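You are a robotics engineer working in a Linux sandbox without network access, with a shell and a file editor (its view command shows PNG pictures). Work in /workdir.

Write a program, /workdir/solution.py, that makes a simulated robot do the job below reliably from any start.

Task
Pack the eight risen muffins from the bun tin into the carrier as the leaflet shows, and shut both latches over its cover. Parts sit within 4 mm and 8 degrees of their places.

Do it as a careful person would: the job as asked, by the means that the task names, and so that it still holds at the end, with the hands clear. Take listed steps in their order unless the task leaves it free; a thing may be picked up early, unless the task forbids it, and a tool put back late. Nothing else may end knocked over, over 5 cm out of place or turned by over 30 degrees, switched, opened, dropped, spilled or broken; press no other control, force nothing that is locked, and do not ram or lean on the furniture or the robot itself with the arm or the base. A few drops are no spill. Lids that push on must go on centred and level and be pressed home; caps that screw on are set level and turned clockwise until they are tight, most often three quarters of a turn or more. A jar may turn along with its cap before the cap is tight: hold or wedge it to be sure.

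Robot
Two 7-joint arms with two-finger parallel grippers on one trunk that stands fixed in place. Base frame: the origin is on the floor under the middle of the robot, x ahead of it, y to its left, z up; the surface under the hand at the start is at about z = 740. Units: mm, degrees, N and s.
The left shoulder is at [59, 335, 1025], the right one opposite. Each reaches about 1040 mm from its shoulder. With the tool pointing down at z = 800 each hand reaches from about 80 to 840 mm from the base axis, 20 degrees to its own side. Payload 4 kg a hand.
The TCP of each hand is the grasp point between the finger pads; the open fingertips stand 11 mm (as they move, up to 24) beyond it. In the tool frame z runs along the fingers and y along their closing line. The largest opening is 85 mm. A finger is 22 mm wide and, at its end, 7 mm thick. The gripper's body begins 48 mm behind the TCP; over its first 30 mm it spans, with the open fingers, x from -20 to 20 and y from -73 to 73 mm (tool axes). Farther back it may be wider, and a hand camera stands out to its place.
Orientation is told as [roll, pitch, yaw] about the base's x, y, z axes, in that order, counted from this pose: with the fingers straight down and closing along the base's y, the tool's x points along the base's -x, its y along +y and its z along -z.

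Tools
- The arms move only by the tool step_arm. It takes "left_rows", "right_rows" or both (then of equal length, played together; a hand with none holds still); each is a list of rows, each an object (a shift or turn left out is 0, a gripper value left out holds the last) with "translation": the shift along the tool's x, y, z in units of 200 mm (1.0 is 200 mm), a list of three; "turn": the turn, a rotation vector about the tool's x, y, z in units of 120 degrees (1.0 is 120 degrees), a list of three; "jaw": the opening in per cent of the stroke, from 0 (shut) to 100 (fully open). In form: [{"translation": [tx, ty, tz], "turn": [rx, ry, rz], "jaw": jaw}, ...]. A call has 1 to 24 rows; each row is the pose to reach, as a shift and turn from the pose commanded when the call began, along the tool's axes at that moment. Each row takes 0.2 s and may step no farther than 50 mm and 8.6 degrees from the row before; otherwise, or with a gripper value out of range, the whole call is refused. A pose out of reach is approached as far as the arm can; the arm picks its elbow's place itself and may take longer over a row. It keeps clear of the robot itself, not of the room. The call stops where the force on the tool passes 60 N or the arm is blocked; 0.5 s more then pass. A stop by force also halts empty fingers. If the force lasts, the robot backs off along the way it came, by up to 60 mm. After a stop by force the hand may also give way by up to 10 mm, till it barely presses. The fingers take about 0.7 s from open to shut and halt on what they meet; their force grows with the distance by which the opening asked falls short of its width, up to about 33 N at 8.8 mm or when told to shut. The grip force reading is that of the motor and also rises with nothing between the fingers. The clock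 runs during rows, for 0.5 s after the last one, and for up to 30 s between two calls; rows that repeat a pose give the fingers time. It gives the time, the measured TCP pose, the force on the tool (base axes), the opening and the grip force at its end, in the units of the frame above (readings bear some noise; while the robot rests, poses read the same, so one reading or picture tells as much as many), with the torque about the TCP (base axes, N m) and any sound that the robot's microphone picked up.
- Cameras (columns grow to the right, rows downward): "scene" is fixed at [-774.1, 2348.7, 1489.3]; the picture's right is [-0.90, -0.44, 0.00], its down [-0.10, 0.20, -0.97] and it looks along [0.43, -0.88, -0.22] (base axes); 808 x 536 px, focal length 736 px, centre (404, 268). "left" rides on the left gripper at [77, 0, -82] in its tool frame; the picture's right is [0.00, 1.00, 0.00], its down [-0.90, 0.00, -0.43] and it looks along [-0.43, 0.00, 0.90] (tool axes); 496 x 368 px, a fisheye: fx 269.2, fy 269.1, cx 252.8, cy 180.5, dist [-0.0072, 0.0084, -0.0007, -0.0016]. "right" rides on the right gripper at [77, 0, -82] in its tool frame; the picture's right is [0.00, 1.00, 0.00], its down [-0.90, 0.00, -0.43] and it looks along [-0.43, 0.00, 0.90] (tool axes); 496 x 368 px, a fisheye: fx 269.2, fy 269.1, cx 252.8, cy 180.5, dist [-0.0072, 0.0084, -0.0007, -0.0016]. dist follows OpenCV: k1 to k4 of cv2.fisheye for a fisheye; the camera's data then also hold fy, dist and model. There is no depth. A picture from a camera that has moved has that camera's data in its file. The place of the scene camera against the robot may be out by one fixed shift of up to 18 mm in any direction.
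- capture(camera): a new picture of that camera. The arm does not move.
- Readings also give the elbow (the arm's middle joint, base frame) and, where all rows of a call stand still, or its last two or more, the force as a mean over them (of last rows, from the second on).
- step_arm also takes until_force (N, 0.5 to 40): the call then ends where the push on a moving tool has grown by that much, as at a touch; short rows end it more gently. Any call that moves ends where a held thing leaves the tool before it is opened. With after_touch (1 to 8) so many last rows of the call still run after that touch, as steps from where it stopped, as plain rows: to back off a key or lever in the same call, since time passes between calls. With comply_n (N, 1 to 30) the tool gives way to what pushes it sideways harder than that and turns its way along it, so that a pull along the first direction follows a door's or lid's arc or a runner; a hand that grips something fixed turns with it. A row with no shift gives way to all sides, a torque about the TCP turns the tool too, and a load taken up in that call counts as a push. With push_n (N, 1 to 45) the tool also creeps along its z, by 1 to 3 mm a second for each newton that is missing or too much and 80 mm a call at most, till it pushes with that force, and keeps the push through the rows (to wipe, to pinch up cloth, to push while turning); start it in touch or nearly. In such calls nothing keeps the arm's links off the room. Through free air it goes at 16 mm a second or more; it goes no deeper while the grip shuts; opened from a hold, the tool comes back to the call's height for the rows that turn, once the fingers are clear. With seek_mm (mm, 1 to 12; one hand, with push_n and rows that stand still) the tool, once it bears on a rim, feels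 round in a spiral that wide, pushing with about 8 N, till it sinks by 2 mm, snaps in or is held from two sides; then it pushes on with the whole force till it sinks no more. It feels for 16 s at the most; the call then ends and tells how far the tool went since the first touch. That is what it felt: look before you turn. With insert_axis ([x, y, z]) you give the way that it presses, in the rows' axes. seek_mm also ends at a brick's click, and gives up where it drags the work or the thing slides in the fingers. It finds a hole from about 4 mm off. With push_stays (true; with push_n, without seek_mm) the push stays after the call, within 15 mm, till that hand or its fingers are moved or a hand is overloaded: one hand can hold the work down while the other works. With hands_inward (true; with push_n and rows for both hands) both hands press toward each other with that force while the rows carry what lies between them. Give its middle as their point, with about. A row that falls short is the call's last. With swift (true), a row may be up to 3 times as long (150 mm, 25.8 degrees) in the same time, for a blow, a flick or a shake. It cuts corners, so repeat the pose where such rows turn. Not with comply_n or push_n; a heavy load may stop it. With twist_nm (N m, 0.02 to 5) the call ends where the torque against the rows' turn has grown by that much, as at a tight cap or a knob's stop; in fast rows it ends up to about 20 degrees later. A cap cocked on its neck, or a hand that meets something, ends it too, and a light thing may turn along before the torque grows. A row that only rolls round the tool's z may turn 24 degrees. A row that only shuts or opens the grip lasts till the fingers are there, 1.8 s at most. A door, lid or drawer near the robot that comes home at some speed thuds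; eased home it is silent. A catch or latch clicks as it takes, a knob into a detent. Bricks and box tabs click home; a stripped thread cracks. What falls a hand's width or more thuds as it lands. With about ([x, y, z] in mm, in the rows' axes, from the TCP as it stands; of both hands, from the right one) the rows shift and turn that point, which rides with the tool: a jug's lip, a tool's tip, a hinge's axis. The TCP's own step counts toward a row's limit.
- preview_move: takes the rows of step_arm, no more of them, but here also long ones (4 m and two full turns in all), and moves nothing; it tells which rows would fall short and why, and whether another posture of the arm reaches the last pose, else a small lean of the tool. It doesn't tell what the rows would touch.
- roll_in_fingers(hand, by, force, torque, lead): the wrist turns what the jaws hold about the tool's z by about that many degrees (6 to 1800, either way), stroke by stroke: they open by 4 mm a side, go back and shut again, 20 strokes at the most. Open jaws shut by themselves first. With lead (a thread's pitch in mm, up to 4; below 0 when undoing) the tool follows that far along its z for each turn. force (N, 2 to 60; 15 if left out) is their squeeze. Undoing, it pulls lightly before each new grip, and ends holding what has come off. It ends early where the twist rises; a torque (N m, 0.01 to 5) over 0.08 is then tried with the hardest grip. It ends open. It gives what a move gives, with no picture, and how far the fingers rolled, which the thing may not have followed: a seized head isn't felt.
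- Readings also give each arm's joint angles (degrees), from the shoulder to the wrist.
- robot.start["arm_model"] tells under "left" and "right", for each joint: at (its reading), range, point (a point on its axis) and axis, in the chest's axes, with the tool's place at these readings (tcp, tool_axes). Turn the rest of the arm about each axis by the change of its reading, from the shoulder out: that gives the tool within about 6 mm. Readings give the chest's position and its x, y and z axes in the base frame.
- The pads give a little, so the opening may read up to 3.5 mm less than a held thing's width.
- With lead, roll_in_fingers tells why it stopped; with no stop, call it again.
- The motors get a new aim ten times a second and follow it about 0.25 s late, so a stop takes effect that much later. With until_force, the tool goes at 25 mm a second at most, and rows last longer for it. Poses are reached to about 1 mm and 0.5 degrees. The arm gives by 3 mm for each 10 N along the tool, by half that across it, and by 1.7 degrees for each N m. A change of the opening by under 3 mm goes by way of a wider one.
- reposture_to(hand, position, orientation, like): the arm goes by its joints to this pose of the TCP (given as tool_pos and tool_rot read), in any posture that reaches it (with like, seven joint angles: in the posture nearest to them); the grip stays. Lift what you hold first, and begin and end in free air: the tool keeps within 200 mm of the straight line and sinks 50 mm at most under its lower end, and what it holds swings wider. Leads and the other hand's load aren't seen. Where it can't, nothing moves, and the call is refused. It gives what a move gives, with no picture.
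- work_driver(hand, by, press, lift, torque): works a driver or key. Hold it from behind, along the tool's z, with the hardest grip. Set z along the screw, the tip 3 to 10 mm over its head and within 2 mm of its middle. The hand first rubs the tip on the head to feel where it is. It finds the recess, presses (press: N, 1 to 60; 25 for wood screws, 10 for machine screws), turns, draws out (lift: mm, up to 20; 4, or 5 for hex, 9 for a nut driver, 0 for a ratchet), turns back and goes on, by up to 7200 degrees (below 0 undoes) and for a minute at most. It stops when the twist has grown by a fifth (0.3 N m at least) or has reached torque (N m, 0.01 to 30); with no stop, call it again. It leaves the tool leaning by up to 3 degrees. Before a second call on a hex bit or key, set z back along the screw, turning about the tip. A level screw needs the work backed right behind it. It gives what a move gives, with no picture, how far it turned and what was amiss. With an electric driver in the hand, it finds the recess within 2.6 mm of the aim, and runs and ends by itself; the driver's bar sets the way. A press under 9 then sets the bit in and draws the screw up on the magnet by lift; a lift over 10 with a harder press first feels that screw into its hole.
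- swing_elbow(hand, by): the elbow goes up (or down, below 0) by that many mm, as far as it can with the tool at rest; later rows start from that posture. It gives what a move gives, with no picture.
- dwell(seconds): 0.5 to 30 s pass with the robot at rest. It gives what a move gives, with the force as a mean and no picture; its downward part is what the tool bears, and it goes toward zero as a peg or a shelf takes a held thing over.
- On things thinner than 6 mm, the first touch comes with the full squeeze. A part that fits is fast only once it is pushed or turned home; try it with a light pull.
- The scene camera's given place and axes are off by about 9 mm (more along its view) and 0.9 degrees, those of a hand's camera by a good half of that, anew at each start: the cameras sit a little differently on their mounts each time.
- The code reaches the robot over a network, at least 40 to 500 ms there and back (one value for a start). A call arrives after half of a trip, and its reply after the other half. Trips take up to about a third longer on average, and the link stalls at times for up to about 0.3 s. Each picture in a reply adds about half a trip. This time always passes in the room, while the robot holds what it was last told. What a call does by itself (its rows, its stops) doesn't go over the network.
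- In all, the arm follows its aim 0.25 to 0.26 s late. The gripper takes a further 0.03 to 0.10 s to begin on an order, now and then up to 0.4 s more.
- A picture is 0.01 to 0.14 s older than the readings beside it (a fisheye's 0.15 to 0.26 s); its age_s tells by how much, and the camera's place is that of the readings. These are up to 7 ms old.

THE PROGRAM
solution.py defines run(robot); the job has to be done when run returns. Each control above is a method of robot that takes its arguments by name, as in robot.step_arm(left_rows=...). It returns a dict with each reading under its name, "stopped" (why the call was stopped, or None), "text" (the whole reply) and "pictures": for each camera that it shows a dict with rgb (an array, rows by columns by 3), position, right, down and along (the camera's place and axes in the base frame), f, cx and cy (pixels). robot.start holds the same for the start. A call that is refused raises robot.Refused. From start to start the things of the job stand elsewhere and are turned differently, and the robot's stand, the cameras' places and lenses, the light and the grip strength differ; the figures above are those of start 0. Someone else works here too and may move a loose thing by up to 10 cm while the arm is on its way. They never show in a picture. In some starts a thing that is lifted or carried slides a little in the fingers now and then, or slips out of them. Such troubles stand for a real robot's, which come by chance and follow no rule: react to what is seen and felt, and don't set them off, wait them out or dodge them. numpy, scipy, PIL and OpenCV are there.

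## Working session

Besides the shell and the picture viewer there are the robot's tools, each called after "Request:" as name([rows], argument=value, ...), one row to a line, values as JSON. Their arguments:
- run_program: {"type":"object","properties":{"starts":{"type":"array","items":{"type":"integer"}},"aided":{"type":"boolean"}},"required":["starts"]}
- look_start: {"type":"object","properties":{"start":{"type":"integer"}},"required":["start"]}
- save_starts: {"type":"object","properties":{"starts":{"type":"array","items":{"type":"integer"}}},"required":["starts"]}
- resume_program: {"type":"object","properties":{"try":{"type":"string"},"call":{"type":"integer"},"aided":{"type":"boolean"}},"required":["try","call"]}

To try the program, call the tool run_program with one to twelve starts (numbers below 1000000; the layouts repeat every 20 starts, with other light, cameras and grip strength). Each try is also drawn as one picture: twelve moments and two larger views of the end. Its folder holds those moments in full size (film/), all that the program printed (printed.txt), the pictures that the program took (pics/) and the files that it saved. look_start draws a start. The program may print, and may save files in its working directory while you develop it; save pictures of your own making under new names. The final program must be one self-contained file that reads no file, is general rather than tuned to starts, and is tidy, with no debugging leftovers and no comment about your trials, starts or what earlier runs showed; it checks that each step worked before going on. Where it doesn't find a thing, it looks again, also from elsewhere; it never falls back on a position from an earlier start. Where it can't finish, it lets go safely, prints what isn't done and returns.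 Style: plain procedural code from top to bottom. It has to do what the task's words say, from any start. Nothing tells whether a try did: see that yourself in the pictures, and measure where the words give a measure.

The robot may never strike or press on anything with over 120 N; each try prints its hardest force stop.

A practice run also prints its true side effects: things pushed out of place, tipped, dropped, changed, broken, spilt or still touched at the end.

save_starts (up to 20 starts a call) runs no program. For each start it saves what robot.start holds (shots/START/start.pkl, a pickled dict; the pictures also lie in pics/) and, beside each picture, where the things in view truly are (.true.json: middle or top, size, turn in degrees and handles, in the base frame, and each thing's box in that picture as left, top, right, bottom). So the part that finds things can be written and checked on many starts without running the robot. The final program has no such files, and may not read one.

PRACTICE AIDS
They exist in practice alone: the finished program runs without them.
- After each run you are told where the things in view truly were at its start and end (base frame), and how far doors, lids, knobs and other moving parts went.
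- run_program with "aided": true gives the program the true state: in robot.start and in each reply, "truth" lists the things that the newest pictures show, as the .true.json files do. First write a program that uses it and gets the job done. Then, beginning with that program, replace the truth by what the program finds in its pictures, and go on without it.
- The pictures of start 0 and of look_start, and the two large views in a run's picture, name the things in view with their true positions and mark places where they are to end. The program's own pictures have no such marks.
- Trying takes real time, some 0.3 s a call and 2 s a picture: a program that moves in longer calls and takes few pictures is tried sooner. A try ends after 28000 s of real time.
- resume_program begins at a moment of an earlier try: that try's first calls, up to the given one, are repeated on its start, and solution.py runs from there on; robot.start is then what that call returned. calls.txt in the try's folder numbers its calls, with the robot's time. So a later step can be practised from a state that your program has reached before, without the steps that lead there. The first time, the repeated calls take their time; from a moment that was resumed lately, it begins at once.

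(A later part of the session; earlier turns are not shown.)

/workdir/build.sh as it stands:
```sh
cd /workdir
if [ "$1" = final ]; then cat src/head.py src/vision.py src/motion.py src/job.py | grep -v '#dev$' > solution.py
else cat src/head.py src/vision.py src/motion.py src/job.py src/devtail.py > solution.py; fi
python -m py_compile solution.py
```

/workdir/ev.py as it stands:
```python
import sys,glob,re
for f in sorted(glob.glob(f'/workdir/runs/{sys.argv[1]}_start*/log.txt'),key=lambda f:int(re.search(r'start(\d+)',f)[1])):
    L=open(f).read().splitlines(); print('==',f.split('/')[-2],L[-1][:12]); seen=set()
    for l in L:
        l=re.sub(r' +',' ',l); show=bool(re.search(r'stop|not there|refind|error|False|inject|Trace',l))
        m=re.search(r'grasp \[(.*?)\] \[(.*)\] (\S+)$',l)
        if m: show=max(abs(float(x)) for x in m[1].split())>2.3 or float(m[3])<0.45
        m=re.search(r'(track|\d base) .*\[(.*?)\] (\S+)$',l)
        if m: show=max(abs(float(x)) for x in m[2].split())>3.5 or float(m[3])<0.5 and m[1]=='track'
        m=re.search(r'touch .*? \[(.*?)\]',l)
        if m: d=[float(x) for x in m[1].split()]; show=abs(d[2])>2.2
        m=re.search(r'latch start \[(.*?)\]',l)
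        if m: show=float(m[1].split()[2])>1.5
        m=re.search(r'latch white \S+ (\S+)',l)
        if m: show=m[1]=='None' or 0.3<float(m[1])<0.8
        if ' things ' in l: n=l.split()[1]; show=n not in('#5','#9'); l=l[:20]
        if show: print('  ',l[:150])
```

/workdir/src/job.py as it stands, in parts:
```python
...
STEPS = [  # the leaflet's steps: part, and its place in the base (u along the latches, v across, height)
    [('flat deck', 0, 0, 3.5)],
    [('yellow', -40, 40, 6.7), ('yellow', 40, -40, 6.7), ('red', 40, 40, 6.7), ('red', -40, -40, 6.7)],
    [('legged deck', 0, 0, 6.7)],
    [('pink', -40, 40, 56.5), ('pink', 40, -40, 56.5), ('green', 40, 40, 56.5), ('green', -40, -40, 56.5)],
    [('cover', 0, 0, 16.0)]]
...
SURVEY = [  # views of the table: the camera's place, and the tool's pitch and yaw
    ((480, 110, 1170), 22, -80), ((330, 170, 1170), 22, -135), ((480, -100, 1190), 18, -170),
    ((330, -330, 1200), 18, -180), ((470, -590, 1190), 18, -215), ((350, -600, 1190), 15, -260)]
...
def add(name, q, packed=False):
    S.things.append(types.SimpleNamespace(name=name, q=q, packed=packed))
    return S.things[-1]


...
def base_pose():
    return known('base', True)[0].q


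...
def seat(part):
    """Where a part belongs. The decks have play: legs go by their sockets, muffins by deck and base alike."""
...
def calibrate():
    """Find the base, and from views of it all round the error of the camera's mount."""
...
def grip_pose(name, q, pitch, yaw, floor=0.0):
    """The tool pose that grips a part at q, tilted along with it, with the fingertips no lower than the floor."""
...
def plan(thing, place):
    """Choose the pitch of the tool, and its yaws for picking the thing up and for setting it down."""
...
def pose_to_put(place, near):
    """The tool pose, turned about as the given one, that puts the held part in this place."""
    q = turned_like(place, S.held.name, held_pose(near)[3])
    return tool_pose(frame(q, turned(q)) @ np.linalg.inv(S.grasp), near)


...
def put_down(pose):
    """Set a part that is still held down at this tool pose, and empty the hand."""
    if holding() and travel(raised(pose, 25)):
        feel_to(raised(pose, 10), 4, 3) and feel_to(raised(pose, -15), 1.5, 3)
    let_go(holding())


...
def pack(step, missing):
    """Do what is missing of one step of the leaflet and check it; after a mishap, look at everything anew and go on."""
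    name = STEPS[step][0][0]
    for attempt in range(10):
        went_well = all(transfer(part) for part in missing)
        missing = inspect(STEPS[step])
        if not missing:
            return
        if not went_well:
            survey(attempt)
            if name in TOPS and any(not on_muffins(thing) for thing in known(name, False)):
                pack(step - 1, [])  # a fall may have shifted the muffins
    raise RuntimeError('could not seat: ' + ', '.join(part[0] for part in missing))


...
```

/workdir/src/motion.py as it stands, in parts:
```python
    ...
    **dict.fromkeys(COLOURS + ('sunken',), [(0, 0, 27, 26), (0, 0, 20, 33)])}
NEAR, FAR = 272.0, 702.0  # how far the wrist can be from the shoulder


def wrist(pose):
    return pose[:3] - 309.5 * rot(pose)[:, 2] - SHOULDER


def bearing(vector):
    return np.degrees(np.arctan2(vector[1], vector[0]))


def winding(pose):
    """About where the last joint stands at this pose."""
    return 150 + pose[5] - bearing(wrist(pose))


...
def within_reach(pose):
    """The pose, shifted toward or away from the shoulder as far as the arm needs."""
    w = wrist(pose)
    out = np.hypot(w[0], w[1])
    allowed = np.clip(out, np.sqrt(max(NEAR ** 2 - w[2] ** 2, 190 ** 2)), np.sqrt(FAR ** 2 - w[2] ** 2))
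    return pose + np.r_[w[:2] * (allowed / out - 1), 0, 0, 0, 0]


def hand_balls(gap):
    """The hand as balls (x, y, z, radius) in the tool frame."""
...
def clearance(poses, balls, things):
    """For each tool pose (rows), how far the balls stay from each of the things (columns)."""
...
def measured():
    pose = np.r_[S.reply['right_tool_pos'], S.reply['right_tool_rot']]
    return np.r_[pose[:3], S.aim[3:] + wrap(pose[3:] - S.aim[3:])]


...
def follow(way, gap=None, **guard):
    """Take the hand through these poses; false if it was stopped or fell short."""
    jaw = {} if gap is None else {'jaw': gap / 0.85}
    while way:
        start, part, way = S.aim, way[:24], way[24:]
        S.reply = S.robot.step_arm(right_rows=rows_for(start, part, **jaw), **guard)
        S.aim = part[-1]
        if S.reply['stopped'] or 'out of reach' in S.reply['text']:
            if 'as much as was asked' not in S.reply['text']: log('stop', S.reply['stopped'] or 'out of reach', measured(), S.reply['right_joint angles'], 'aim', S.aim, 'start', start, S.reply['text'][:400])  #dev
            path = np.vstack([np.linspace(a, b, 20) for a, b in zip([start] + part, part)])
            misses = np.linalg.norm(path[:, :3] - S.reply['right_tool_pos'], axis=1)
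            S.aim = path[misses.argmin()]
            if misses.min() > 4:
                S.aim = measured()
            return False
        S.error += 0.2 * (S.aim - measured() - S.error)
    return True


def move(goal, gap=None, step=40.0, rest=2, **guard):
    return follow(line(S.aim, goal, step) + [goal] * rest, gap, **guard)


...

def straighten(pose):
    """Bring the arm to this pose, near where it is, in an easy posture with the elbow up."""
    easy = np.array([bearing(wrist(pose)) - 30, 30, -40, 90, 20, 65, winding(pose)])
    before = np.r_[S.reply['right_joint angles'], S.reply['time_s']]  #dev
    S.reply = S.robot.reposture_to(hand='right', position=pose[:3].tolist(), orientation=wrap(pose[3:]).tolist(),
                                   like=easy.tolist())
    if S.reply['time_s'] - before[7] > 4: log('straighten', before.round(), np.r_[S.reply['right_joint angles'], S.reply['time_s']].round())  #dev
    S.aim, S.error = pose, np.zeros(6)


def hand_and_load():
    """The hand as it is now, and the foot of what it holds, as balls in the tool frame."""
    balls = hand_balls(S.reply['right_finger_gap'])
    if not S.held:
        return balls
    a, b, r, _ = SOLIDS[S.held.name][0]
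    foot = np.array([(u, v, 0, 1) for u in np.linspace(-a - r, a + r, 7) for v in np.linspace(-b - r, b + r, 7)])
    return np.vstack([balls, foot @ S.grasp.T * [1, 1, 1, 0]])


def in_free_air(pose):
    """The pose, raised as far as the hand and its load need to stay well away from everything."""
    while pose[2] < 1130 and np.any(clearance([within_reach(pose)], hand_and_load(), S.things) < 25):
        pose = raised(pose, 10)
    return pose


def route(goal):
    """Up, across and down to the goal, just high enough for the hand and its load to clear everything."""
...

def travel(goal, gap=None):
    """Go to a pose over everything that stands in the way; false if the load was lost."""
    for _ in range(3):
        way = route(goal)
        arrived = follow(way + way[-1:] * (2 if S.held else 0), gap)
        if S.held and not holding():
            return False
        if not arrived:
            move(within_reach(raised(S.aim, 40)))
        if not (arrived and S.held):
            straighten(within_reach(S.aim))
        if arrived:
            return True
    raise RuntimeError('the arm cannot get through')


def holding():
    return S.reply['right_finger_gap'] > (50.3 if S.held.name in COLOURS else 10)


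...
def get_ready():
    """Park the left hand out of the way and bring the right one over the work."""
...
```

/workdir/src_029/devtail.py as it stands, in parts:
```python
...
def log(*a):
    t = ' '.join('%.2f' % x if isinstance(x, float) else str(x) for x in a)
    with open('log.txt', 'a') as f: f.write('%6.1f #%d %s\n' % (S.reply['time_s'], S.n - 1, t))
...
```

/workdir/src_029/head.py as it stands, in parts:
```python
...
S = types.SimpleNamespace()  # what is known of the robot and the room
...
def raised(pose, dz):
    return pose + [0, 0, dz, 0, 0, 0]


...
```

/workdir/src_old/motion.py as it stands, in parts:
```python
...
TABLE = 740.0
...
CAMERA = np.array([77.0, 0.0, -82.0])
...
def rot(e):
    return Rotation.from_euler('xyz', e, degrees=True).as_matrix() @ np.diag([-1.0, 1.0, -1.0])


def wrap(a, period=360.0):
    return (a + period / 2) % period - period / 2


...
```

Request:
run_program(starts=[256,252,257,258], aided=true)

```text
start 256: the program ran to its end; ended at 737 s after 341 calls; force stops 0; side effects: none; picture: runs/037_start256/film.png
truly, at the start (base frame, mm): carrier base middle [456.0, -141.0, 751.0], turned 179.0 degrees; flat deck middle [280.0, -365.0, 756.0], turned -90.0 degrees; legged deck middle [478.0, -355.0, 779.0], turned -90.0 degrees; small red muffin middle [541.0, 72.0, 756.0], turned -107.0 degrees; small yellow muffin middle [370.0, 238.0, 759.0], turned 40.0 degrees; small red muffin middle [450.0, 12.0, 756.0], turned -26.0 degrees; small yellow muffin middle [272.0, -63.0, 756.0], turned 0.0 degrees; small green muffin middle [523.0, 163.0, 756.0], turned 6.0 degrees; small pink muffin middle [269.0, 24.0, 756.0], turned 107.0 degrees; small green muffin middle [326.0, 348.0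, 756.0], turned 69.0 degrees; small pink muffin middle [509.0, 323.0, 756.0], turned 25.0 degrees; carrier cover middle [400.0, -598.0, 801.0], turned 31.0 degrees; carrier left latch middle [570.0, -142.0, 755.0], turned to 65.0 degrees (shut 0.0, open 65.0); carrier leaflet middle [718.0, -160.0, 873.0], turned -93.0 degrees; sunken muffin middle [370.0, 165.0, 755.0], turned 12.0 degrees; carrier right latch middle [341.0, -139.0, 755.0], turned to 65.0 degrees (shut 0.0, open 65.0)
truly, at the end (base frame, mm): carrier base middle [458.0, -141.0, 751.0], turned 179.0 degrees; flat deck middle [459.0, -142.0, 760.0], turned -91.0 degrees; legged deck middle [460.0, -143.0, 786.0], turned -91.0 degrees; small red muffin middle [419.0, -181.0, 763.0], turned -124.0 degrees; small yellow muffin middle [499.0, -183.0, 763.0], turned -11.0 degrees; small red muffin middle [500.0, -103.0, 763.0], turned -57.0 degrees; small yellow muffin middle [420.0, -102.0, 763.0], turned -15.0 degrees; small green muffin middle [501.0, -104.0, 812.0], turned 20.0 degrees; small pink muffin middle [420.0, -103.0, 812.0], turned 78.0 degrees; small green muffin middle [420.0, -182.0, 812.0], turned 24.0 degrees; small pink muffin middle [499.0, -183.0, 812.0], turned -11.0 degrees; carrier cover middle [458.0, -141.0, 817.0], turned -1.0 degrees; carrier right latch middle [359.0, -140.0, 763.0], turned to 0.1 degrees (shut 0.0, open 65.0); carrier left latch middle [558.0, -142.0, 763.0], turned to 0.0 degrees (shut 0.0, open 65.0); carrier leaflet middle [718.0, -160.0, 873.0], turned -93.0 degrees; folded blue t-shirt middle [542.0, 571.0, 771.0], turned -89.0 degrees
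truly, parts that move: carrier left latch turns from 0 (shut) to 65 (open) degrees: 65 at the start, 0 to 65 on the way, 0 at the end; carrier right latch turns from 0 (shut) to 65 (open) degrees: 65 at the start, 0.1 to 65 on the way, 0.1 at the end
Done: the muffins are packed and both latches are shut.

start 252: the program ran to its end; ended at 518 s after 296 calls; force stops 0; side effects: none; picture: runs/037_start252/film.png
truly, at the start (base frame, mm): carrier base middle [471.0, -267.0, 751.0], turned 28.0 degrees; flat deck middle [411.0, -506.0, 756.0], turned -93.0 degrees; legged deck middle [592.0, -503.0, 779.0], turned -90.0 degrees; small red muffin middle [448.0, 188.0, 756.0], turned -66.0 degrees; small yellow muffin middle [340.0, 211.0, 756.0], turned -125.0 degrees; small red muffin middle [682.0, 77.0, 756.0], turned 61.0 degrees; small yellow muffin middle [630.0, -36.0, 756.0], turned 20.0 degrees; small green muffin middle [397.0, 88.0, 759.0], turned -7.0 degrees; small pink muffin middle [397.0, -58.0, 759.0], turned 78.0 degrees; small green muffin middle [470.0, -58.0, 759.0], turned 125.0 degrees; small pink muffin middle [665.0, 169.0, 756.0], turned -53.0 degrees; carrier cover middle [458.0, -733.0, 801.0], turned 28.0 degrees; carrier right latch middle [572.0, -213.0, 755.0], turned to 65.0 degrees (shut 0.0, open 65.0); sunken muffin middle [470.0, 15.0, 755.0], turned 12.0 degrees; bun tin middle [470.0, 15.0, 748.0], turned -90.0 degrees; carrier left latch middle [370.0, -322.0, 755.0], turned to 65.0 degrees (shut 0.0, open 65.0)
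truly, at the end (base frame, mm): carrier base middle [470.0, -268.0, 751.0], turned 28.0 degrees; flat deck middle [470.0, -269.0, 760.0], turned -62.0 degrees; legged deck middle [470.0, -268.0, 786.0], turned -62.0 degrees; small red muffin middle [454.0, -323.0, 763.0], turned -114.0 degrees; small yellow muffin middle [523.0, -285.0, 763.0], turned -171.0 degrees; small red muffin middle [486.0, -215.0, 763.0], turned 74.0 degrees; small yellow muffin middle [416.0, -253.0, 763.0], turned 3.0 degrees; small green muffin middle [454.0, -322.0, 812.0], turned -51.0 degrees; small pink muffin middle [416.0, -253.0, 812.0], turned 45.0 degrees; small green muffin middle [487.0, -214.0, 812.0], turned 107.0 degrees; small pink muffin middle [524.0, -284.0, 812.0], turned -98.0 degrees; carrier cover middle [469.0, -268.0, 817.0], turned 28.0 degrees; carrier left latch middle [382.0, -315.0, 763.0], turned to 0.1 degrees (shut 0.0, open 65.0); carrier right latch middle [558.0, -221.0, 763.0], turned to 0.0 degrees (shut 0.0, open 65.0)
truly, parts that move: carrier right latch turns from 0 (shut) to 65 (open) degrees: 65 at the start, 0 to 65 on the way, 0 at the end; carrier left latch turns from 0 (shut) to 65 (open) degrees: 65 at the start, 0.1 to 65 on the way, 0.1 at the end
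Done: the muffins are packed and both latches are shut.

start 257: the program ran to its end; ended at 551 s after 298 calls; force stops 0; side effects: none; picture: runs/037_start257/film.png
truly, at the start (base frame, mm): carrier base middle [520.0, -137.0, 751.0], turned 96.0 degrees; flat deck middle [352.0, -377.0, 756.0], turned -93.0 degrees; legged deck middle [544.0, -354.0, 779.0], turned -85.0 degrees; small red muffin middle [560.0, 47.0, 756.0], turned 65.0 degrees; small yellow muffin middle [420.0, 238.0, 759.0], turned 40.0 degrees; small red muffin middle [324.0, -39.0, 756.0], turned -12.0 degrees; small yellow muffin middle [576.0, 157.0, 756.0], turned 76.0 degrees; small green muffin middle [426.0, 349.0, 756.0], turned 144.0 degrees; small pink muffin middle [360.0, -140.0, 756.0], turned -113.0 degrees; small green muffin middle [420.0, 92.0, 759.0], turned 125.0 degrees; small pink muffin middle [493.0, 238.0, 759.0], turned -54.0 degrees; carrier cover middle [486.0, -598.0, 801.0], turned -177.0 degrees; carrier left latch middle [532.0, -251.0, 755.0], turned to 65.0 degrees (shut 0.0, open 65.0); sunken muffin middle [420.0, 165.0, 755.0], turned 12.0 degrees; bun tin middle [420.0, 165.0, 748.0], turned -90.0 degrees; carrier leaflet middle [750.0, -188.0, 873.0], turned -90.0 degrees
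truly, at the end (base frame, mm): carrier base middle [520.0, -137.0, 751.0], turned 96.0 degrees; flat deck middle [519.0, -137.0, 760.0], turned -84.0 degrees; legged deck middle [520.0, -137.0, 786.0], turned -84.0 degrees; small red muffin middle [563.0, -172.0, 763.0], turned -4.0 degrees; small yellow muffin middle [554.0, -93.0, 763.0], turned 46.0 degrees; small red muffin middle [475.0, -101.0, 763.0], turned -32.0 degrees; small yellow muffin middle [483.0, -180.0, 763.0], turned 98.0 degrees; small green muffin middle [564.0, -173.0, 812.0], turned 105.0 degrees; small pink muffin middle [486.0, -180.0, 812.0], turned -121.0 degrees; small green muffin middle [477.0, -101.0, 812.0], turned 101.0 degrees; small pink muffin middle [556.0, -94.0, 812.0], turned -77.0 degrees; carrier cover middle [520.0, -138.0, 817.0], turned -84.0 degrees; carrier left latch middle [530.0, -236.0, 763.0], turned to 0.1 degrees (shut 0.0, open 65.0); carrier leaflet middle [750.0, -188.0, 873.0], turned -90.0 degrees; carrier right latch middle [509.0, -38.0, 763.0], turned to 0.0 degrees (shut 0.0, open 65.0)
truly, parts that move: carrier left latch turns from 0 (shut) to 65 (open) degrees: 65 at the start, 0.1 to 65 on the way, 0.1 at the end; carrier right latch turns from 0 (shut) to 65 (open) degrees: 65 at the start, 0 to 65 on the way, 0 at the end
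Done: the muffins are packed and both latches are shut.

start 258: the program ran to its end; ended at 622 s after 323 calls; force stops 0; side effects: none; picture: runs/037_start258/film.png
truly, at the start (base frame, mm): carrier base middle [391.0, -266.0, 751.0], turned -163.0 degrees; flat deck middle [349.0, -489.0, 756.0], turned -95.0 degrees; legged deck middle [543.0, -486.0, 779.0], turned -87.0 degrees; small red muffin middle [347.0, 15.0, 759.0], turned -35.0 degrees; small yellow muffin middle [589.0, -52.0, 756.0], turned 120.0 degrees; small red muffin middle [581.0, 58.0, 756.0], turned -82.0 degrees; small yellow muffin middle [296.0, 195.0, 756.0], turned 44.0 degrees; small green muffin middle [347.0, 88.0, 759.0], turned -7.0 degrees; small pink muffin middle [588.0, -274.0, 756.0], turned 54.0 degrees; small green muffin middle [420.0, -58.0, 759.0], turned 125.0 degrees; small pink muffin middle [550.0, 198.0, 756.0], turned 149.0 degrees; carrier cover middle [441.0, -706.0, 801.0], turned 97.0 degrees; carrier left latch middle [500.0, -233.0, 755.0], turned to 65.0 degrees (shut 0.0, open 65.0); sunken muffin middle [420.0, 15.0, 755.0], turned 12.0 degrees; carrier leaflet middle [767.0, -266.0, 873.0], turned -84.0 degrees; bun tin middle [420.0, 15.0, 748.0], turned -90.0 degrees
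truly, at the end (base frame, mm): carrier base middle [390.0, -267.0, 751.0], turned -163.0 degrees; flat deck middle [390.0, -266.0, 760.0], turned -73.0 degrees; legged deck middle [390.0, -267.0, 786.0], turned -73.0 degrees; small red muffin middle [417.0, -216.0, 763.0], turned -16.0 degrees; small yellow muffin middle [340.0, -240.0, 763.0], turned 121.0 degrees; small red muffin middle [364.0, -316.0, 763.0], turned -64.0 degrees; small yellow muffin middle [440.0, -293.0, 763.0], turned -15.0 degrees; small green muffin middle [365.0, -316.0, 812.0], turned -49.0 degrees; small pink muffin middle [341.0, -239.0, 812.0], turned 72.0 degrees; small green muffin middle [418.0, -217.0, 812.0], turned 112.0 degrees; small pink muffin middle [439.0, -294.0, 812.0], turned 137.0 degrees; carrier cover middle [391.0, -267.0, 817.0], turned -163.0 degrees; carrier right latch middle [295.0, -295.0, 763.0], turned to 0.1 degrees (shut 0.0, open 65.0); carrier left latch middle [486.0, -238.0, 763.0], turned to 0.0 degrees (shut 0.0, open 65.0)
truly, parts that move: carrier left latch turns from 0 (shut) to 65 (open) degrees: 65 at the start, 0 to 65 on the way, 0 at the end; carrier right latch turns from 0 (shut) to 65 (open) degrees: 65 at the start, 0.1 to 65 on the way, 0.1 at the end
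Done: the muffins are packed and both latches are shut.
```

```bash
cd /workdir; python ev.py 037 | cut -c1-200; cat src/rp.py; cp solution.py sol_dev.py; cat > solution.py <<'EOF'
def run(robot):
    print(robot.start['text'][:1500])
    print(robot.start['stopped'])
EOF
```

```text
== 037_start252  515.5 #72 l
    417.6 #62 grasp [1.6 0.1 2.4] [0. 0. 0.] 0.81
== 037_start256  733.6 #84 l
    244.8 #29 not there any more red
    299.6 #37 things ba
    461.6 #57 grasp [ 1. 0.3 -3.4] [0. 0. 0.] 0.69
    465.5 #57 touch pink [ 0.2 0. 3.5 -0. 0.1 -0.2] True
    479.6 #59 touch pink [ 0. 0.4 3.5 0. 0.1 -0.2] True
== 037_start257  549.1 #72 l
    258.5 #36 grasp [0.2 0.5 6.5] [-2. -0.3 -0.1] 0.90
    389.7 #54 grasp [ 0.6 0.4 -2.6] [0. 0. 0.] 0.64
== 037_start258  619.9 #79 l
    148.9 #19 touch yellow [ 0.1 0.2 2.3 0. -0.1 0. ] False
    257.5 #33 inspect red [-1.2 -2.5 -0. 0. 0. 0. ] 0.91 False
def rp(p,e,like=None):
    a=azimuth(p); like=like or [a-30,30,-40,90,20,65,150-a+e[2]]
    S.reply=S.robot.reposture_to(hand='right',position=[float(x) for x in p],orientation=[float(wrap(x)) for x in e],like=[float(x) for x in like])
    S.aim['right']=(np.array(p,float),np.array(e,float))
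def go(way,**k):
    follow(way,**k); S.aim['right']=way[-1]; return np.r_[measured()[0]-way[-1][0],measured()[1]-way[-1][1]]
def run(robot):
    S.robot,S.reply=robot,robot.start
    S.aim={h:(np.array(S.reply[h+'_tool_pos'],float),np.array(S.reply[h+'_tool_rot'],float)) for h in SHOULDER}
    move([260,560,1080],[0,0,90],'left',rest=0)
    rng=np.random.default_rng(0); c=np.array([440,-150,900.]); e=np.array([0,10,-150.])
    move(c,e); E={}
    def add(k,v): E.setdefault(k,[]).append(v)
    for n in range(8):
        p=c+rng.normal(0,3,3); t=S.reply['time_s']; rp(p,e,S.reply['right_joint angles']); add('rp',np.r_[measured()[0]-p,measured()[1]-e]); add('t',[S.reply['time_s']-t])
        add('down1',go(line(S.aim['right'],(p-[0,0,12],e),1.0),until_force=3))
        add('still',go([S.aim['right']]*3))
        add('up',go([(p,e)]*3))
        add('down2',go(line(S.aim['right'],(p-[0,0,12],e),2.0)))
        add('upslow',go(line(S.aim['right'],(p,e),3.0)))
        q=p+rng.normal(0,2,3); add('small',go([(q,e)]*3))
        add('smallslow',go(line(S.aim['right'],(p,e),0.5)))
    for k,v in E.items():
        v=np.array(v); print(k,v.mean(0).round(2),v.std(0).round(2))
    print(np.array([E[k][3] for k in E if k!='t']).round(1))
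```

Request:
resume_program(try="036_start256", call=237)

```text
start 256: the program ran to its end; ended at 498 s after 0 calls; force stops 0; side effects: none; picture: runs/038_start256/film.png
truly, at the start (base frame, mm): carrier base middle [456.0, -141.0, 751.0], turned 179.0 degrees; flat deck middle [280.0, -365.0, 756.0], turned -90.0 degrees; legged deck middle [478.0, -355.0, 779.0], turned -90.0 degrees; small red muffin middle [541.0, 72.0, 756.0], turned -107.0 degrees; small yellow muffin middle [370.0, 238.0, 759.0], turned 40.0 degrees; small red muffin middle [450.0, 12.0, 756.0], turned -26.0 degrees; small yellow muffin middle [272.0, -63.0, 756.0], turned 0.0 degrees; small green muffin middle [523.0, 163.0, 756.0], turned 6.0 degrees; small pink muffin middle [269.0, 24.0, 756.0], turned 107.0 degrees; small green muffin middle [326.0, 348.0, 756.0], turned 69.0 degrees; small pink muffin middle [509.0, 323.0, 756.0], turned 25.0 degrees; carrier cover middle [400.0, -598.0, 801.0], turned 31.0 degrees; carrier left latch middle [570.0, -142.0, 755.0], turned to 65.0 degrees (shut 0.0, open 65.0); carrier leaflet middle [718.0, -160.0, 873.0], turned -93.0 degrees; sunken muffin middle [370.0, 165.0, 755.0], turned 12.0 degrees; carrier right latch middle [341.0, -139.0, 755.0], turned to 65.0 degrees (shut 0.0, open 65.0)
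truly, at the end (base frame, mm): carrier base middle [456.0, -141.0, 751.0], turned 179.0 degrees; flat deck middle [456.0, -141.0, 760.0], turned -91.0 degrees; legged deck middle [456.0, -142.0, 786.0], turned -91.0 degrees; small red muffin middle [416.0, -180.0, 763.0], turned -124.0 degrees; small yellow muffin middle [496.0, -182.0, 763.0], turned -6.0 degrees; small red muffin middle [496.0, -101.0, 763.0], turned -57.0 degrees; small yellow muffin middle [416.0, -101.0, 763.0], turned -14.0 degrees; small green muffin middle [497.0, -103.0, 812.0], turned 20.0 degrees; small pink muffin middle [418.0, -101.0, 812.0], turned 77.0 degrees; small green muffin middle [275.0, 342.0, 756.0], turned 70.0 degrees; small pink muffin middle [496.0, -182.0, 812.0], turned -6.0 degrees; carrier cover middle [400.0, -598.0, 801.0], turned 31.0 degrees; sunken muffin middle [370.0, 165.0, 755.0], turned 12.0 degrees; bun tin middle [370.0, 165.0, 748.0], turned -90.0 degrees; folded blue t-shirt middle [542.0, 571.0, 771.0], turned -89.0 degrees; folded navy t-shirt middle [545.0, 575.0, 750.0], turned -91.0 degrees
truly, parts that move: carrier left latch turns from 0 (shut) to 65 (open) degrees: 65 at the start, 65 to 65 on the way, 65 at the end; carrier right latch turns from 0 (shut) to 65 (open) degrees: 65 at the start, 65 to 65 on the way, 65 at the end
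time_s: 497.8
left_tool_pos: [260.6, 559.7, 1079.4]
left_tool_rot: [-0.3, 0.1, 89.9]
left_ft_force: [-1.3, -0.7, 0.3]
left_torque: [0.01, -0.01, 0.04]
left_finger_gap: 85.1
left_gripper_force: 0.1
left_joint angles: [-41.4, -0.9, 7.9, 101.3, -0.1, 79.5, 139.3]
left_elbow: [53.5, 330.2, 1446.5]
right_tool_pos: [288.9, 175.9, 1090.3]
right_tool_rot: [0.0, 10.8, -121.6]
right_ft_force: [0.0, -0.2, 0.3]
right_torque: [-0.01, 0.0, -0.03]
right_finger_gap: 84.9
right_gripper_force: 0.0
right_joint angles: [-87.4, -33.8, -122.9, 64.6, -30.9, 84.3, 15.4]
right_elbow: [33.4, -90.6, 1371.2]
right joints allow a turn about the tool's z of: [70.0, -170.0]
chest position: [-0.0, -0.1, 1024.8]
chest axes: [[1.0, 0.0, 0.0], [0.0, 1.0, 0.0], [0.0, 0.0, 1.0]]
None
```

```bash
cd /workdir; cat src/head.py src/vision.py src/motion.py src/job.py | grep -v '#dev$' > solution.py; cat >> solution.py <<'EOF'
def run(robot):
    np.set_printoptions(precision=1, suppress=True)
    S.robot, S.reply = robot, robot.start
    S.mount, S.error = np.zeros(6), np.zeros(6)
    S.gain, S.things, S.homes, S.held, S.aim = None, [], {}, None, np.zeros(6)
    S.aim = measured()
    def show(t): print(t, measured(), S.reply['right_joint angles'], S.reply['right_elbow'], S.reply['stopped'], S.reply['time_s'])
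    show('start'); goal = S.aim
    def st(t):
        try: straighten(within_reach(S.aim)); show(t)
        except robot.Refused as e: print(t, 'refused', e)
    st('here')
    move(np.r_[430, -100, 1060, 0, goal[4:]]); show('middle'); st('middle')
    move(goal); show('back'); st('back')
    print(move(raised(goal, -100))); show('down')
EOF
```

```text
(no output)
```

Request:
resume_program(try="036_start256", call=238)

```text
start 256: the program ran to its end; ended at 521 s after 6 calls; force stops 0; side effects: none; picture: runs/039_start256/film.png
truly, at the start (base frame, mm): carrier base middle [456.0, -141.0, 751.0], turned 179.0 degrees; flat deck middle [280.0, -365.0, 756.0], turned -90.0 degrees; legged deck middle [478.0, -355.0, 779.0], turned -90.0 degrees; small red muffin middle [541.0, 72.0, 756.0], turned -107.0 degrees; small yellow muffin middle [370.0, 238.0, 759.0], turned 40.0 degrees; small red muffin middle [450.0, 12.0, 756.0], turned -26.0 degrees; small yellow muffin middle [272.0, -63.0, 756.0], turned 0.0 degrees; small green muffin middle [523.0, 163.0, 756.0], turned 6.0 degrees; small pink muffin middle [269.0, 24.0, 756.0], turned 107.0 degrees; small green muffin middle [326.0, 348.0, 756.0], turned 69.0 degrees; small pink muffin middle [509.0, 323.0, 756.0], turned 25.0 degrees; carrier cover middle [400.0, -598.0, 801.0], turned 31.0 degrees; carrier left latch middle [570.0, -142.0, 755.0], turned to 65.0 degrees (shut 0.0, open 65.0); carrier leaflet middle [718.0, -160.0, 873.0], turned -93.0 degrees; sunken muffin middle [370.0, 165.0, 755.0], turned 12.0 degrees; carrier right latch middle [341.0, -139.0, 755.0], turned to 65.0 degrees (shut 0.0, open 65.0)
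truly, at the end (base frame, mm): carrier base middle [456.0, -141.0, 751.0], turned 179.0 degrees; flat deck middle [456.0, -141.0, 760.0], turned -91.0 degrees; legged deck middle [456.0, -142.0, 786.0], turned -91.0 degrees; small red muffin middle [496.0, -101.0, 763.0], turned -57.0 degrees; small green muffin middle [497.0, -103.0, 812.0], turned 20.0 degrees; small green muffin middle [275.0, 342.0, 756.0], turned 70.0 degrees; small pink muffin middle [496.0, -182.0, 812.0], turned -6.0 degrees; carrier cover middle [400.0, -598.0, 801.0], turned 31.0 degrees; sunken muffin middle [370.0, 165.0, 755.0], turned 12.0 degrees; bun tin middle [370.0, 165.0, 748.0], turned -90.0 degrees; folded blue t-shirt middle [542.0, 571.0, 771.0], turned -89.0 degrees; folded navy t-shirt middle [545.0, 575.0, 750.0], turned -91.0 degrees
truly, parts that move: carrier left latch turns from 0 (shut) to 65 (open) degrees: 65 at the start, 65 to 65 on the way, 65 at the end; carrier right latch turns from 0 (shut) to 65 (open) degrees: 65 at the start, 65 to 65 on the way, 65 at the end
start [274.8 340.3 904.9   0.   10.1 -90.1] [-97.7, -58.9, -137.2, 45.0, -41.9, 77.4, 37.5] [92.4, 33.4, 1238.2] None 501.3
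here refused it found no way there; nothing moved
middle [ 431.1  -98.7 1060.9    0.    10.1  -90.1] [-120.3, -20.5, -127.0, 86.8, -26.6, 80.0, 85.7] [125.3, -191.8, 1415.4] None 505.8
middle [ 429.6  -99.9 1060.3    0.1   10.2  -90.1] [-11.2, 21.2, -52.0, 87.3, 9.0, 73.0, 49.8] [201.0, -365.5, 1418.5] None 511.9
back [273.9 340.9 904.3   0.1  10.2 -90.1] [59.6, 58.7, -35.2, 45.3, 28.8, 72.4, 6.1] [246.2, -25.0, 1246.6] None 516.0
back [274.4 340.2 904.7  -0.3  10.2 -90. ] [70.1, 54.7, -1.1, 46.0, -2.9, 69.8, 20.0] [179.4, -11.6, 1269.7] None 518.7
True
down [274.5 339.5 805.    0.1  10.  -90. ] [70.1, 59.9, -1.5, 53.7, -2.3, 56.9, 20.3] [187.7, 10.8, 1236.4] None 520.7
```

```bash
cd /workdir; python - <<'EOF'
p='src/motion.py'; s=open(p).read()
a=s[s.index("def straighten(pose):"):s.index("def hand_and_load():")]
b='''def straighten():
    """Bring the arm, where it is, into an easy posture with the elbow up; false if there is no room for that."""
    pose = within_reach(S.aim)
    easy = np.array([bearing(wrist(pose)) - 30, 30, -40, 90, 20, 65, winding(pose)])
    before = np.r_[S.reply['right_joint angles'], S.reply['time_s']]  #dev
    try:
        S.reply = S.robot.reposture_to(hand='right', position=pose[:3].tolist(),
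                                       orientation=wrap(pose[3:]).tolist(), like=easy.tolist())
    except S.robot.Refused:
        log('stop: straighten refused', pose, before.round())  #dev
        return False
    if S.reply['time_s'] - before[7] > 4: log('straighten', before.round(), np.r_[S.reply['right_joint angles'], S.reply['time_s']].round())  #dev
    S.aim, S.error = pose, np.zeros(6)
    return True


'''
s=s.replace(a,b)
a=s[s.index("def travel(goal, gap=None):"):s.index("def holding():")]
b='''def travel(goal, gap=None):
    """Go to a pose over everything that stands in the way; false if the load was lost."""
    for attempt in range(4):
        way = route(goal)
        arrived = follow(way + way[-1:] * (2 if S.held else 0), gap)
        if S.held and not holding():
            return False
        if arrived and (S.held or straighten() or attempt):
            return True
        move(within_reach(raised(S.aim, 40)))
        if arrived or attempt or not straighten():
            follow(route(ROOMY))
            straighten()
    raise RuntimeError('the arm cannot get through')


'''
s=s.replace(a,b)
a="NEAR, FAR = 272.0, 702.0  # how far the wrist can be from the shoulder\n"
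s=s.replace(a,a+"ROOMY = np.array([430.0, -100.0, 1060.0, 0.0, 10.0, -120.0])  # a tool pose at which the arm can change its posture\n")
open(p,'w').write(s)
p='src/job.py'; s=open(p).read()
assert 'straighten' not in s
a="""        return True
    if S.held:
        put_down(pose_to_put(home, goal) if fallen else S.picked)
    return False
"""
b="""        return True
    print(f'{name}:', 'not gripped' if not S.held else 'to be set back' if holding() else 'lost from the fingers')
    if S.held:
        put_down(pose_to_put(home, goal) if fallen else S.picked)
    return False
"""
assert a in s; s=s.replace(a,b)
a="""        if not missing:
            return
        if not went_well:
"""
b="""        if not missing:
            return
        print('Not seated yet:', ', '.join(part[0] for part in missing))
        if not went_well:
"""
assert a in s; s=s.replace(a,b)
open(p,'w').write(s)
EOF
cat > src/stress.py <<'EOF'

def run(robot):
    S.robot, S.reply = robot, robot.start
    S.mount, S.error = np.zeros(6), np.zeros(6)
    S.gain, S.things, S.homes, S.held, S.aim = None, [], {}, None, None
    get_ready(); calibrate()
    rng = np.random.default_rng(int(abs(base_pose()[0]) * 100))
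    spots = [(210, 400), (275, 342), (230, 250), (400, 410), (650, 400), (750, 280), (215, 100), (215, -100), (215, -300), (220, -600), (300, -850), (600, -830)]
    for k, (x, y) in enumerate(spots):
        try:
            place, pitch, yaw = SURVEY[-1]
            place = place + np.array([(0, 0, 0), (90, 90, -20), (-50, -110, -40), (100, -90, 0)][rng.integers(4)])
            pose = np.array([*place, 0.0, pitch, yaw]); pose[:3] -= rot(pose) @ CAMERA
            travel(in_free_air(pose), 85)
            keep = S.things
            S.things = [t for t in keep if t.name in ('leaflet', 'base')]
            thing = add('green', np.array([x, y, TABLE, 0, 0, 0.]) + np.r_[rng.uniform(-10, 10, 2), 0, 0, 0, 0])
            seat_ = seat(STEPS[3][2])
            try: pitch, yaw, end = plan(thing, seat_)
            finally: S.things = keep
            grip = grip_pose('green', thing.q, pitch, yaw)
            t = S.reply['time_s']
            travel(in_free_air(raised(grip, max(110, 905 - grip[2]))), 85)
            low = raised(grip, 50)
            ok = move(low) if np.all(clearance([low], hand_balls(85), S.things) > 15) else None
            e1 = np.linalg.norm((measured() - S.aim)[:3]); j = S.reply['right_joint angles']
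            ok2 = follow(route(raised(grip_pose('green', seat_, pitch, end), 80)))
            print((x, y), pitch, int(yaw), ok, ok2, round(e1, 1), round(S.reply['time_s'] - t), np.round(j), np.round(S.reply['right_joint angles']))
        except Exception as e:
            print((x, y), 'FAIL', e)
EOF
sh build.sh; cat src/stress.py >> solution.py
```

```text
(no output)
```

Request:
run_program(starts=[256,247,255], aided=true)

```text
start 256: the program ran to its end; ended at 615 s after 169 calls; force stops 6, the hardest at 81 N; side effects: none; picture: runs/040_start256/film.png
truly, at the start (base frame, mm): carrier base middle [456.0, -141.0, 751.0], turned 179.0 degrees; flat deck middle [280.0, -365.0, 756.0], turned -90.0 degrees; legged deck middle [478.0, -355.0, 779.0], turned -90.0 degrees; small red muffin middle [541.0, 72.0, 756.0], turned -107.0 degrees; small yellow muffin middle [370.0, 238.0, 759.0], turned 40.0 degrees; small red muffin middle [450.0, 12.0, 756.0], turned -26.0 degrees; small yellow muffin middle [272.0, -63.0, 756.0], turned 0.0 degrees; small green muffin middle [523.0, 163.0, 756.0], turned 6.0 degrees; small pink muffin middle [269.0, 24.0, 756.0], turned 107.0 degrees; small green muffin middle [326.0, 348.0, 756.0], turned 69.0 degrees; small pink muffin middle [509.0, 323.0, 756.0], turned 25.0 degrees; carrier cover middle [400.0, -598.0, 801.0], turned 31.0 degrees; carrier left latch middle [570.0, -142.0, 755.0], turned to 65.0 degrees (shut 0.0, open 65.0); carrier leaflet middle [718.0, -160.0, 873.0], turned -93.0 degrees; sunken muffin middle [370.0, 165.0, 755.0], turned 12.0 degrees; carrier right latch middle [341.0, -139.0, 755.0], turned to 65.0 degrees (shut 0.0, open 65.0)
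truly, at the end (base frame, mm): carrier base middle [456.0, -141.0, 751.0], turned 179.0 degrees; flat deck middle [280.0, -365.0, 756.0], turned -90.0 degrees; legged deck middle [478.0, -355.0, 779.0], turned -90.0 degrees; small red muffin middle [541.0, 72.0, 756.0], turned -107.0 degrees; small yellow muffin middle [370.0, 238.0, 759.0], turned 40.0 degrees; small red muffin middle [450.0, 12.0, 756.0], turned -26.0 degrees; small yellow muffin middle [272.0, -63.0, 756.0], turned 0.0 degrees; small green muffin middle [523.0, 163.0, 756.0], turned 6.0 degrees; small pink muffin middle [269.0, 24.0, 756.0], turned 107.0 degrees; small green muffin middle [326.0, 348.0, 756.0], turned 69.0 degrees; small pink muffin middle [509.0, 323.0, 756.0], turned 25.0 degrees; carrier cover middle [400.0, -598.0, 801.0], turned 31.0 degrees; carrier right latch middle [341.0, -139.0, 755.0], turned to 65.0 degrees (shut 0.0, open 65.0); carrier left latch middle [570.0, -142.0, 755.0], turned to 65.0 degrees (shut 0.0, open 65.0); carrier leaflet middle [718.0, -160.0, 873.0], turned -93.0 degrees; sunken muffin middle [370.0, 165.0, 755.0], turned 12.0 degrees
truly, parts that move: carrier left latch turns from 0 (shut) to 65 (open) degrees: 65 at the start, 65 to 65 on the way, 65 at the end; carrier right latch turns from 0 (shut) to 65 (open) degrees: 65 at the start, 65 to 65 on the way, 65 at the end
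(210, 400) 15 -90 True True 0.9 44 [ 80.  62.   8.  46. -13.  57.  19.] [ 37.  24.  18. 106. -22.  39.  38.]
(275, 342) 5 -90 True True 1.1 40 [ 75.  62.   9.  46. -10.  69.  22.] [ 41.  30.  22.  96. -16.  53.  31.]
(230, 250) 0 -90 True True 0.4 37 [ 66.  53. -14.  66.  13.  62.   9.] [25. 32. -5. 89.  3. 59. 14.]
(400, 410) 25 -105 True True 0.7 24 [ 65.  66.   8.  42. -17.  49.  20.] [ 24.  20.   3. 116. -29.  23.  48.]
(650, 400) 50 -120 True True 0.4 44 [ 47.  73.  -2.  40. -25.  19.  34.] [-14.  62. -44.  66.  -6.  86. 116.]
(750, 280) 50 -120 True True 1.3 24 [ 33.  75.  -8.  38. -32.  26.  52.] [-10.  59. -35.  66. -13.  87. 122.]
(215, 100) 0 -90 True True 0.4 22 [ 44.  42. -39. 102.  34.  48.  -9.] [ 10.  36. -29.  88.  19.  61.   1.]
(215, -100) 0 -105 True True 0.7 20 [ 34.  23. -24. 135.  21.  26.  -1.] [ 18.  34. -16.  88.  10.  60.   9.]
(215, -300) 25 -15 True True 0.9 19 [-38.  38. -53. 136.  25.  46. 129.] [-10.  50. -47.  77.  10.  73. 103.]
(220, -600) 0 -225 None True 0.8 11 [-90.  18. -38. 119.  14.  47.  -2.] [ -3.  44. -54.  87.  36.  68. -13.]
(300, -850) FAIL the arm cannot get through
(600, -830) FAIL the arm cannot get through

start 247: the program ran to its end; ended at 538 s after 158 calls; force stops 0; side effects: none; picture: runs/040_start247/film.png
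truly, at the start (base frame, mm): carrier base middle [349.0, -271.0, 751.0], turned 18.0 degrees; flat deck middle [311.0, -511.0, 756.0], turned -92.0 degrees; legged deck middle [488.0, -504.0, 779.0], turned -93.0 degrees; small red muffin middle [483.0, 184.0, 756.0], turned -83.0 degrees; small yellow muffin middle [535.0, -46.0, 756.0], turned 79.0 degrees; small red muffin middle [443.0, -58.0, 759.0], turned 31.0 degrees; small yellow muffin middle [403.0, 208.0, 756.0], turned -176.0 degrees; small green muffin middle [311.0, 167.0, 756.0], turned 60.0 degrees; small pink muffin middle [297.0, -58.0, 759.0], turned 78.0 degrees; small green muffin middle [370.0, -58.0, 759.0], turned 125.0 degrees; small pink muffin middle [638.0, 17.0, 756.0], turned 7.0 degrees; carrier cover middle [417.0, -746.0, 801.0], turned 114.0 degrees; carrier right latch middle [458.0, -236.0, 755.0], turned to 65.0 degrees (shut 0.0, open 65.0); carrier leaflet middle [712.0, -377.0, 873.0], turned -89.0 degrees; sunken muffin middle [370.0, 15.0, 755.0], turned 12.0 degrees; bun tin middle [370.0, 15.0, 748.0], turned -90.0 degrees
truly, at the end (base frame, mm): carrier base middle [349.0, -271.0, 751.0], turned 18.0 degrees; flat deck middle [311.0, -511.0, 756.0], turned -92.0 degrees; legged deck middle [488.0, -504.0, 779.0], turned -93.0 degrees; small red muffin middle [483.0, 184.0, 756.0], turned -83.0 degrees; small yellow muffin middle [535.0, -46.0, 756.0], turned 79.0 degrees; small red muffin middle [443.0, -58.0, 759.0], turned 31.0 degrees; small yellow muffin middle [403.0, 208.0, 756.0], turned -176.0 degrees; small green muffin middle [311.0, 167.0, 756.0], turned 60.0 degrees; small pink muffin middle [297.0, -58.0, 759.0], turned 78.0 degrees; small green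 muffin middle [370.0, -58.0, 759.0], turned 125.0 degrees; small pink muffin middle [638.0, 17.0, 756.0], turned 7.0 degrees; carrier cover middle [417.0, -746.0, 801.0], turned 114.0 degrees; carrier right latch middle [458.0, -236.0, 755.0], turned to 65.0 degrees (shut 0.0, open 65.0); carrier left latch middle [240.0, -307.0, 755.0], turned to 65.0 degrees (shut 0.0, open 65.0); sunken muffin middle [370.0, 15.0, 755.0], turned 12.0 degrees; bun tin middle [370.0, 15.0, 748.0], turned -90.0 degrees
truly, parts that move: carrier right latch turns from 0 (shut) to 65 (open) degrees: 65 at the start, 65 to 65 on the way, 65 at the end; carrier left latch turns from 0 (shut) to 65 (open) degrees: 65 at the start, 65 to 65 on the way, 65 at the end
(210, 400) 15 -75 True True 3.0 41 [ 76.  62.   3.  46. -12.  59.  35.] [ 24.   9.  19. 129. -26.  38.  79.]
(275, 342) 10 -60 True True 1.7 38 [69. 63.  0. 43. -9. 68. 54.] [ 26.  10.  17. 126. -18.  40.  67.]
(230, 250) 0 -60 True True 3.2 35 [ 66.  53. -18.  68.  16.  61.  35.] [ 15.  14.  -5. 118.   2.  47.  43.]
(400, 410) 30 -90 True True 2.8 41 [ 62.  66.   6.  43. -28.  47.  45.] [ -2.  32. -10.  99. -12.  75. 151.]
(650, 400) 55 -120 True True 1.3 24 [ 39.  76. -26.  43.  21.  10.   8.] [-35.  81. -86.  83.  27. 101. 101.]
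(750, 280) 50 -135 True True 2.1 40 [ 40.  71.  -0.  45. -16.  14.  19.] [-31.  64. -63.  86.  14.  91. 120.]
(215, 100) 0 -75 True True 1.5 26 [ 45.  42. -38. 102.  34.  48.   6.] [ -8.  18. -33. 118.  13.  48.  30.]
(215, -100) 0 -75 True True 1.4 20 [ 38.  23. -22. 135.  20.  25.  29.] [  9.  15. -13. 118.   4.  48.  39.]
(215, -300) 25 -15 True True 0.3 18 [-40.  39. -53. 133.  26.  49. 131.] [-28.  41. -55. 101.  14.  71. 122.]
(220, -600) 0 -195 True True 1.4 13 [-70.  24. -14. 128.  12.  28.  33.] [-19.  21. -48. 118.  20.  50.  23.]
(300, -850) 0 -195 None True 0.5 14 [-76.  46. -22.  68.  17.  70.  39.] [-21.  22. -52. 118.  23.  50.  20.]
(600, -830) 10 -195 True True 1.4 17 [-41.  64.  14.  42. -19.  68.  38.] [ -2.  11. -16. 124.  -7.  39.  55.]

start 255: the program ran to its end; ended at 547 s after 177 calls; force stops 8, the hardest at 75 N; side effects: none; picture: runs/040_start255/film.png
truly, at the start (base frame, mm): carrier base middle [505.0, -161.0, 751.0], turned -93.0 degrees; flat deck middle [397.0, -384.0, 756.0], turned -80.0 degrees; legged deck middle [605.0, -377.0, 779.0], turned 99.0 degrees; small red muffin middle [397.0, 115.0, 759.0], turned -35.0 degrees; small yellow muffin middle [351.0, 299.0, 756.0], turned -10.0 degrees; small red muffin middle [639.0, 49.0, 756.0], turned -173.0 degrees; small yellow muffin middle [335.0, -64.0, 756.0], turned -21.0 degrees; small green muffin middle [656.0, 161.0, 756.0], turned -120.0 degrees; small pink muffin middle [670.0, -62.0, 756.0], turned -96.0 degrees; small green muffin middle [470.0, 42.0, 759.0], turned 125.0 degrees; small pink muffin middle [474.0, 287.0, 756.0], turned -9.0 degrees; carrier cover middle [495.0, -640.0, 801.0], turned 164.0 degrees; sunken muffin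 middle [470.0, 115.0, 755.0], turned 12.0 degrees; bun tin middle [470.0, 115.0, 748.0], turned -90.0 degrees; carrier right latch middle [499.0, -276.0, 755.0], turned to 65.0 degrees (shut 0.0, open 65.0); carrier left latch middle [510.0, -47.0, 755.0], turned to 65.0 degrees (shut 0.0, open 65.0)
truly, at the end (base frame, mm): carrier base middle [505.0, -161.0, 751.0], turned -93.0 degrees; flat deck middle [397.0, -384.0, 756.0], turned -80.0 degrees; legged deck middle [605.0, -377.0, 779.0], turned 99.0 degrees; small red muffin middle [397.0, 115.0, 759.0], turned -35.0 degrees; small yellow muffin middle [351.0, 299.0, 756.0], turned -10.0 degrees; small red muffin middle [639.0, 49.0, 756.0], turned -173.0 degrees; small yellow muffin middle [335.0, -64.0, 756.0], turned -21.0 degrees; small green muffin middle [656.0, 161.0, 756.0], turned -120.0 degrees; small pink muffin middle [670.0, -62.0, 756.0], turned -96.0 degrees; small green muffin middle [470.0, 42.0, 759.0], turned 125.0 degrees; small pink muffin middle [474.0, 287.0, 756.0], turned -9.0 degrees; carrier cover middle [495.0, -640.0, 801.0], turned 164.0 degrees; carrier left latch middle [510.0, -47.0, 755.0], turned to 65.0 degrees (shut 0.0, open 65.0); carrier right latch middle [499.0, -276.0, 755.0], turned to 65.0 degrees (shut 0.0, open 65.0); sunken muffin middle [470.0, 115.0, 755.0], turned 12.0 degrees; bun tin middle [470.0, 115.0, 748.0], turned -90.0 degrees
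truly, parts that move: carrier right latch turns from 0 (shut) to 65 (open) degrees: 65 at the start, 65 to 65 on the way, 65 at the end; carrier left latch turns from 0 (shut) to 65 (open) degrees: 65 at the start, 65 to 65 on the way, 65 at the end
(210, 400) 15 -90 True True 1.7 39 [76. 60. -1. 50. -3. 55. 15.] [ 31.  20.   9. 112. -14.  35.  31.]
(275, 342) 5 -90 True True 1.6 36 [ 74.  62.   9.  45. -10.  69.  23.] [ 43.  26.  23. 103. -16.  50.  30.]
(230, 250) 0 -90 True True 2.0 34 [ 68.  54. -14.  66.  13.  62.   8.] [24. 28. -4. 96.  2. 55. 14.]
(400, 410) 25 -105 True True 1.7 21 [ 67.  64.   9.  45. -17.  47.  19.] [ 24.  17.   4. 122. -30.  20.  48.]
(650, 400) 55 -120 True True 1.0 19 [ 39.  77. -30.  44.  38.  10.  -6.] [-28.  86. -92.  74.  32.  89.  85.]
(750, 280) 45 -135 True True 1.5 20 [ 41.  72.   6.  40. -19.  25.  17.] [-21.  58. -53.  79.   2.  76. 110.]
(215, 100) 0 -90 True True 1.8 29 [ 47.  40. -35. 103.  31.  46.  -8.] [  9.  31. -27.  96.  16.  57.   0.]
(215, -100) 0 -105 True True 1.5 18 [ 41.  22. -20. 135.  18.  25.  -2.] [ 20.  29. -10.  96.   6.  56.  10.]
(215, -300) 25 -30 True True 1.6 21 [-48.  40. -54. 135.  24.  45. 124.] [-16.  47. -51.  86.  12.  68. 100.]
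(220, -600) 0 -225 True True 0.6 12 [-80.  27. -26. 127.  23.  30.  -9.] [ -5.  39. -53.  95.  34.  64. -15.]
(300, -850) FAIL the arm cannot get through
(600, -830) FAIL the arm cannot get through
```

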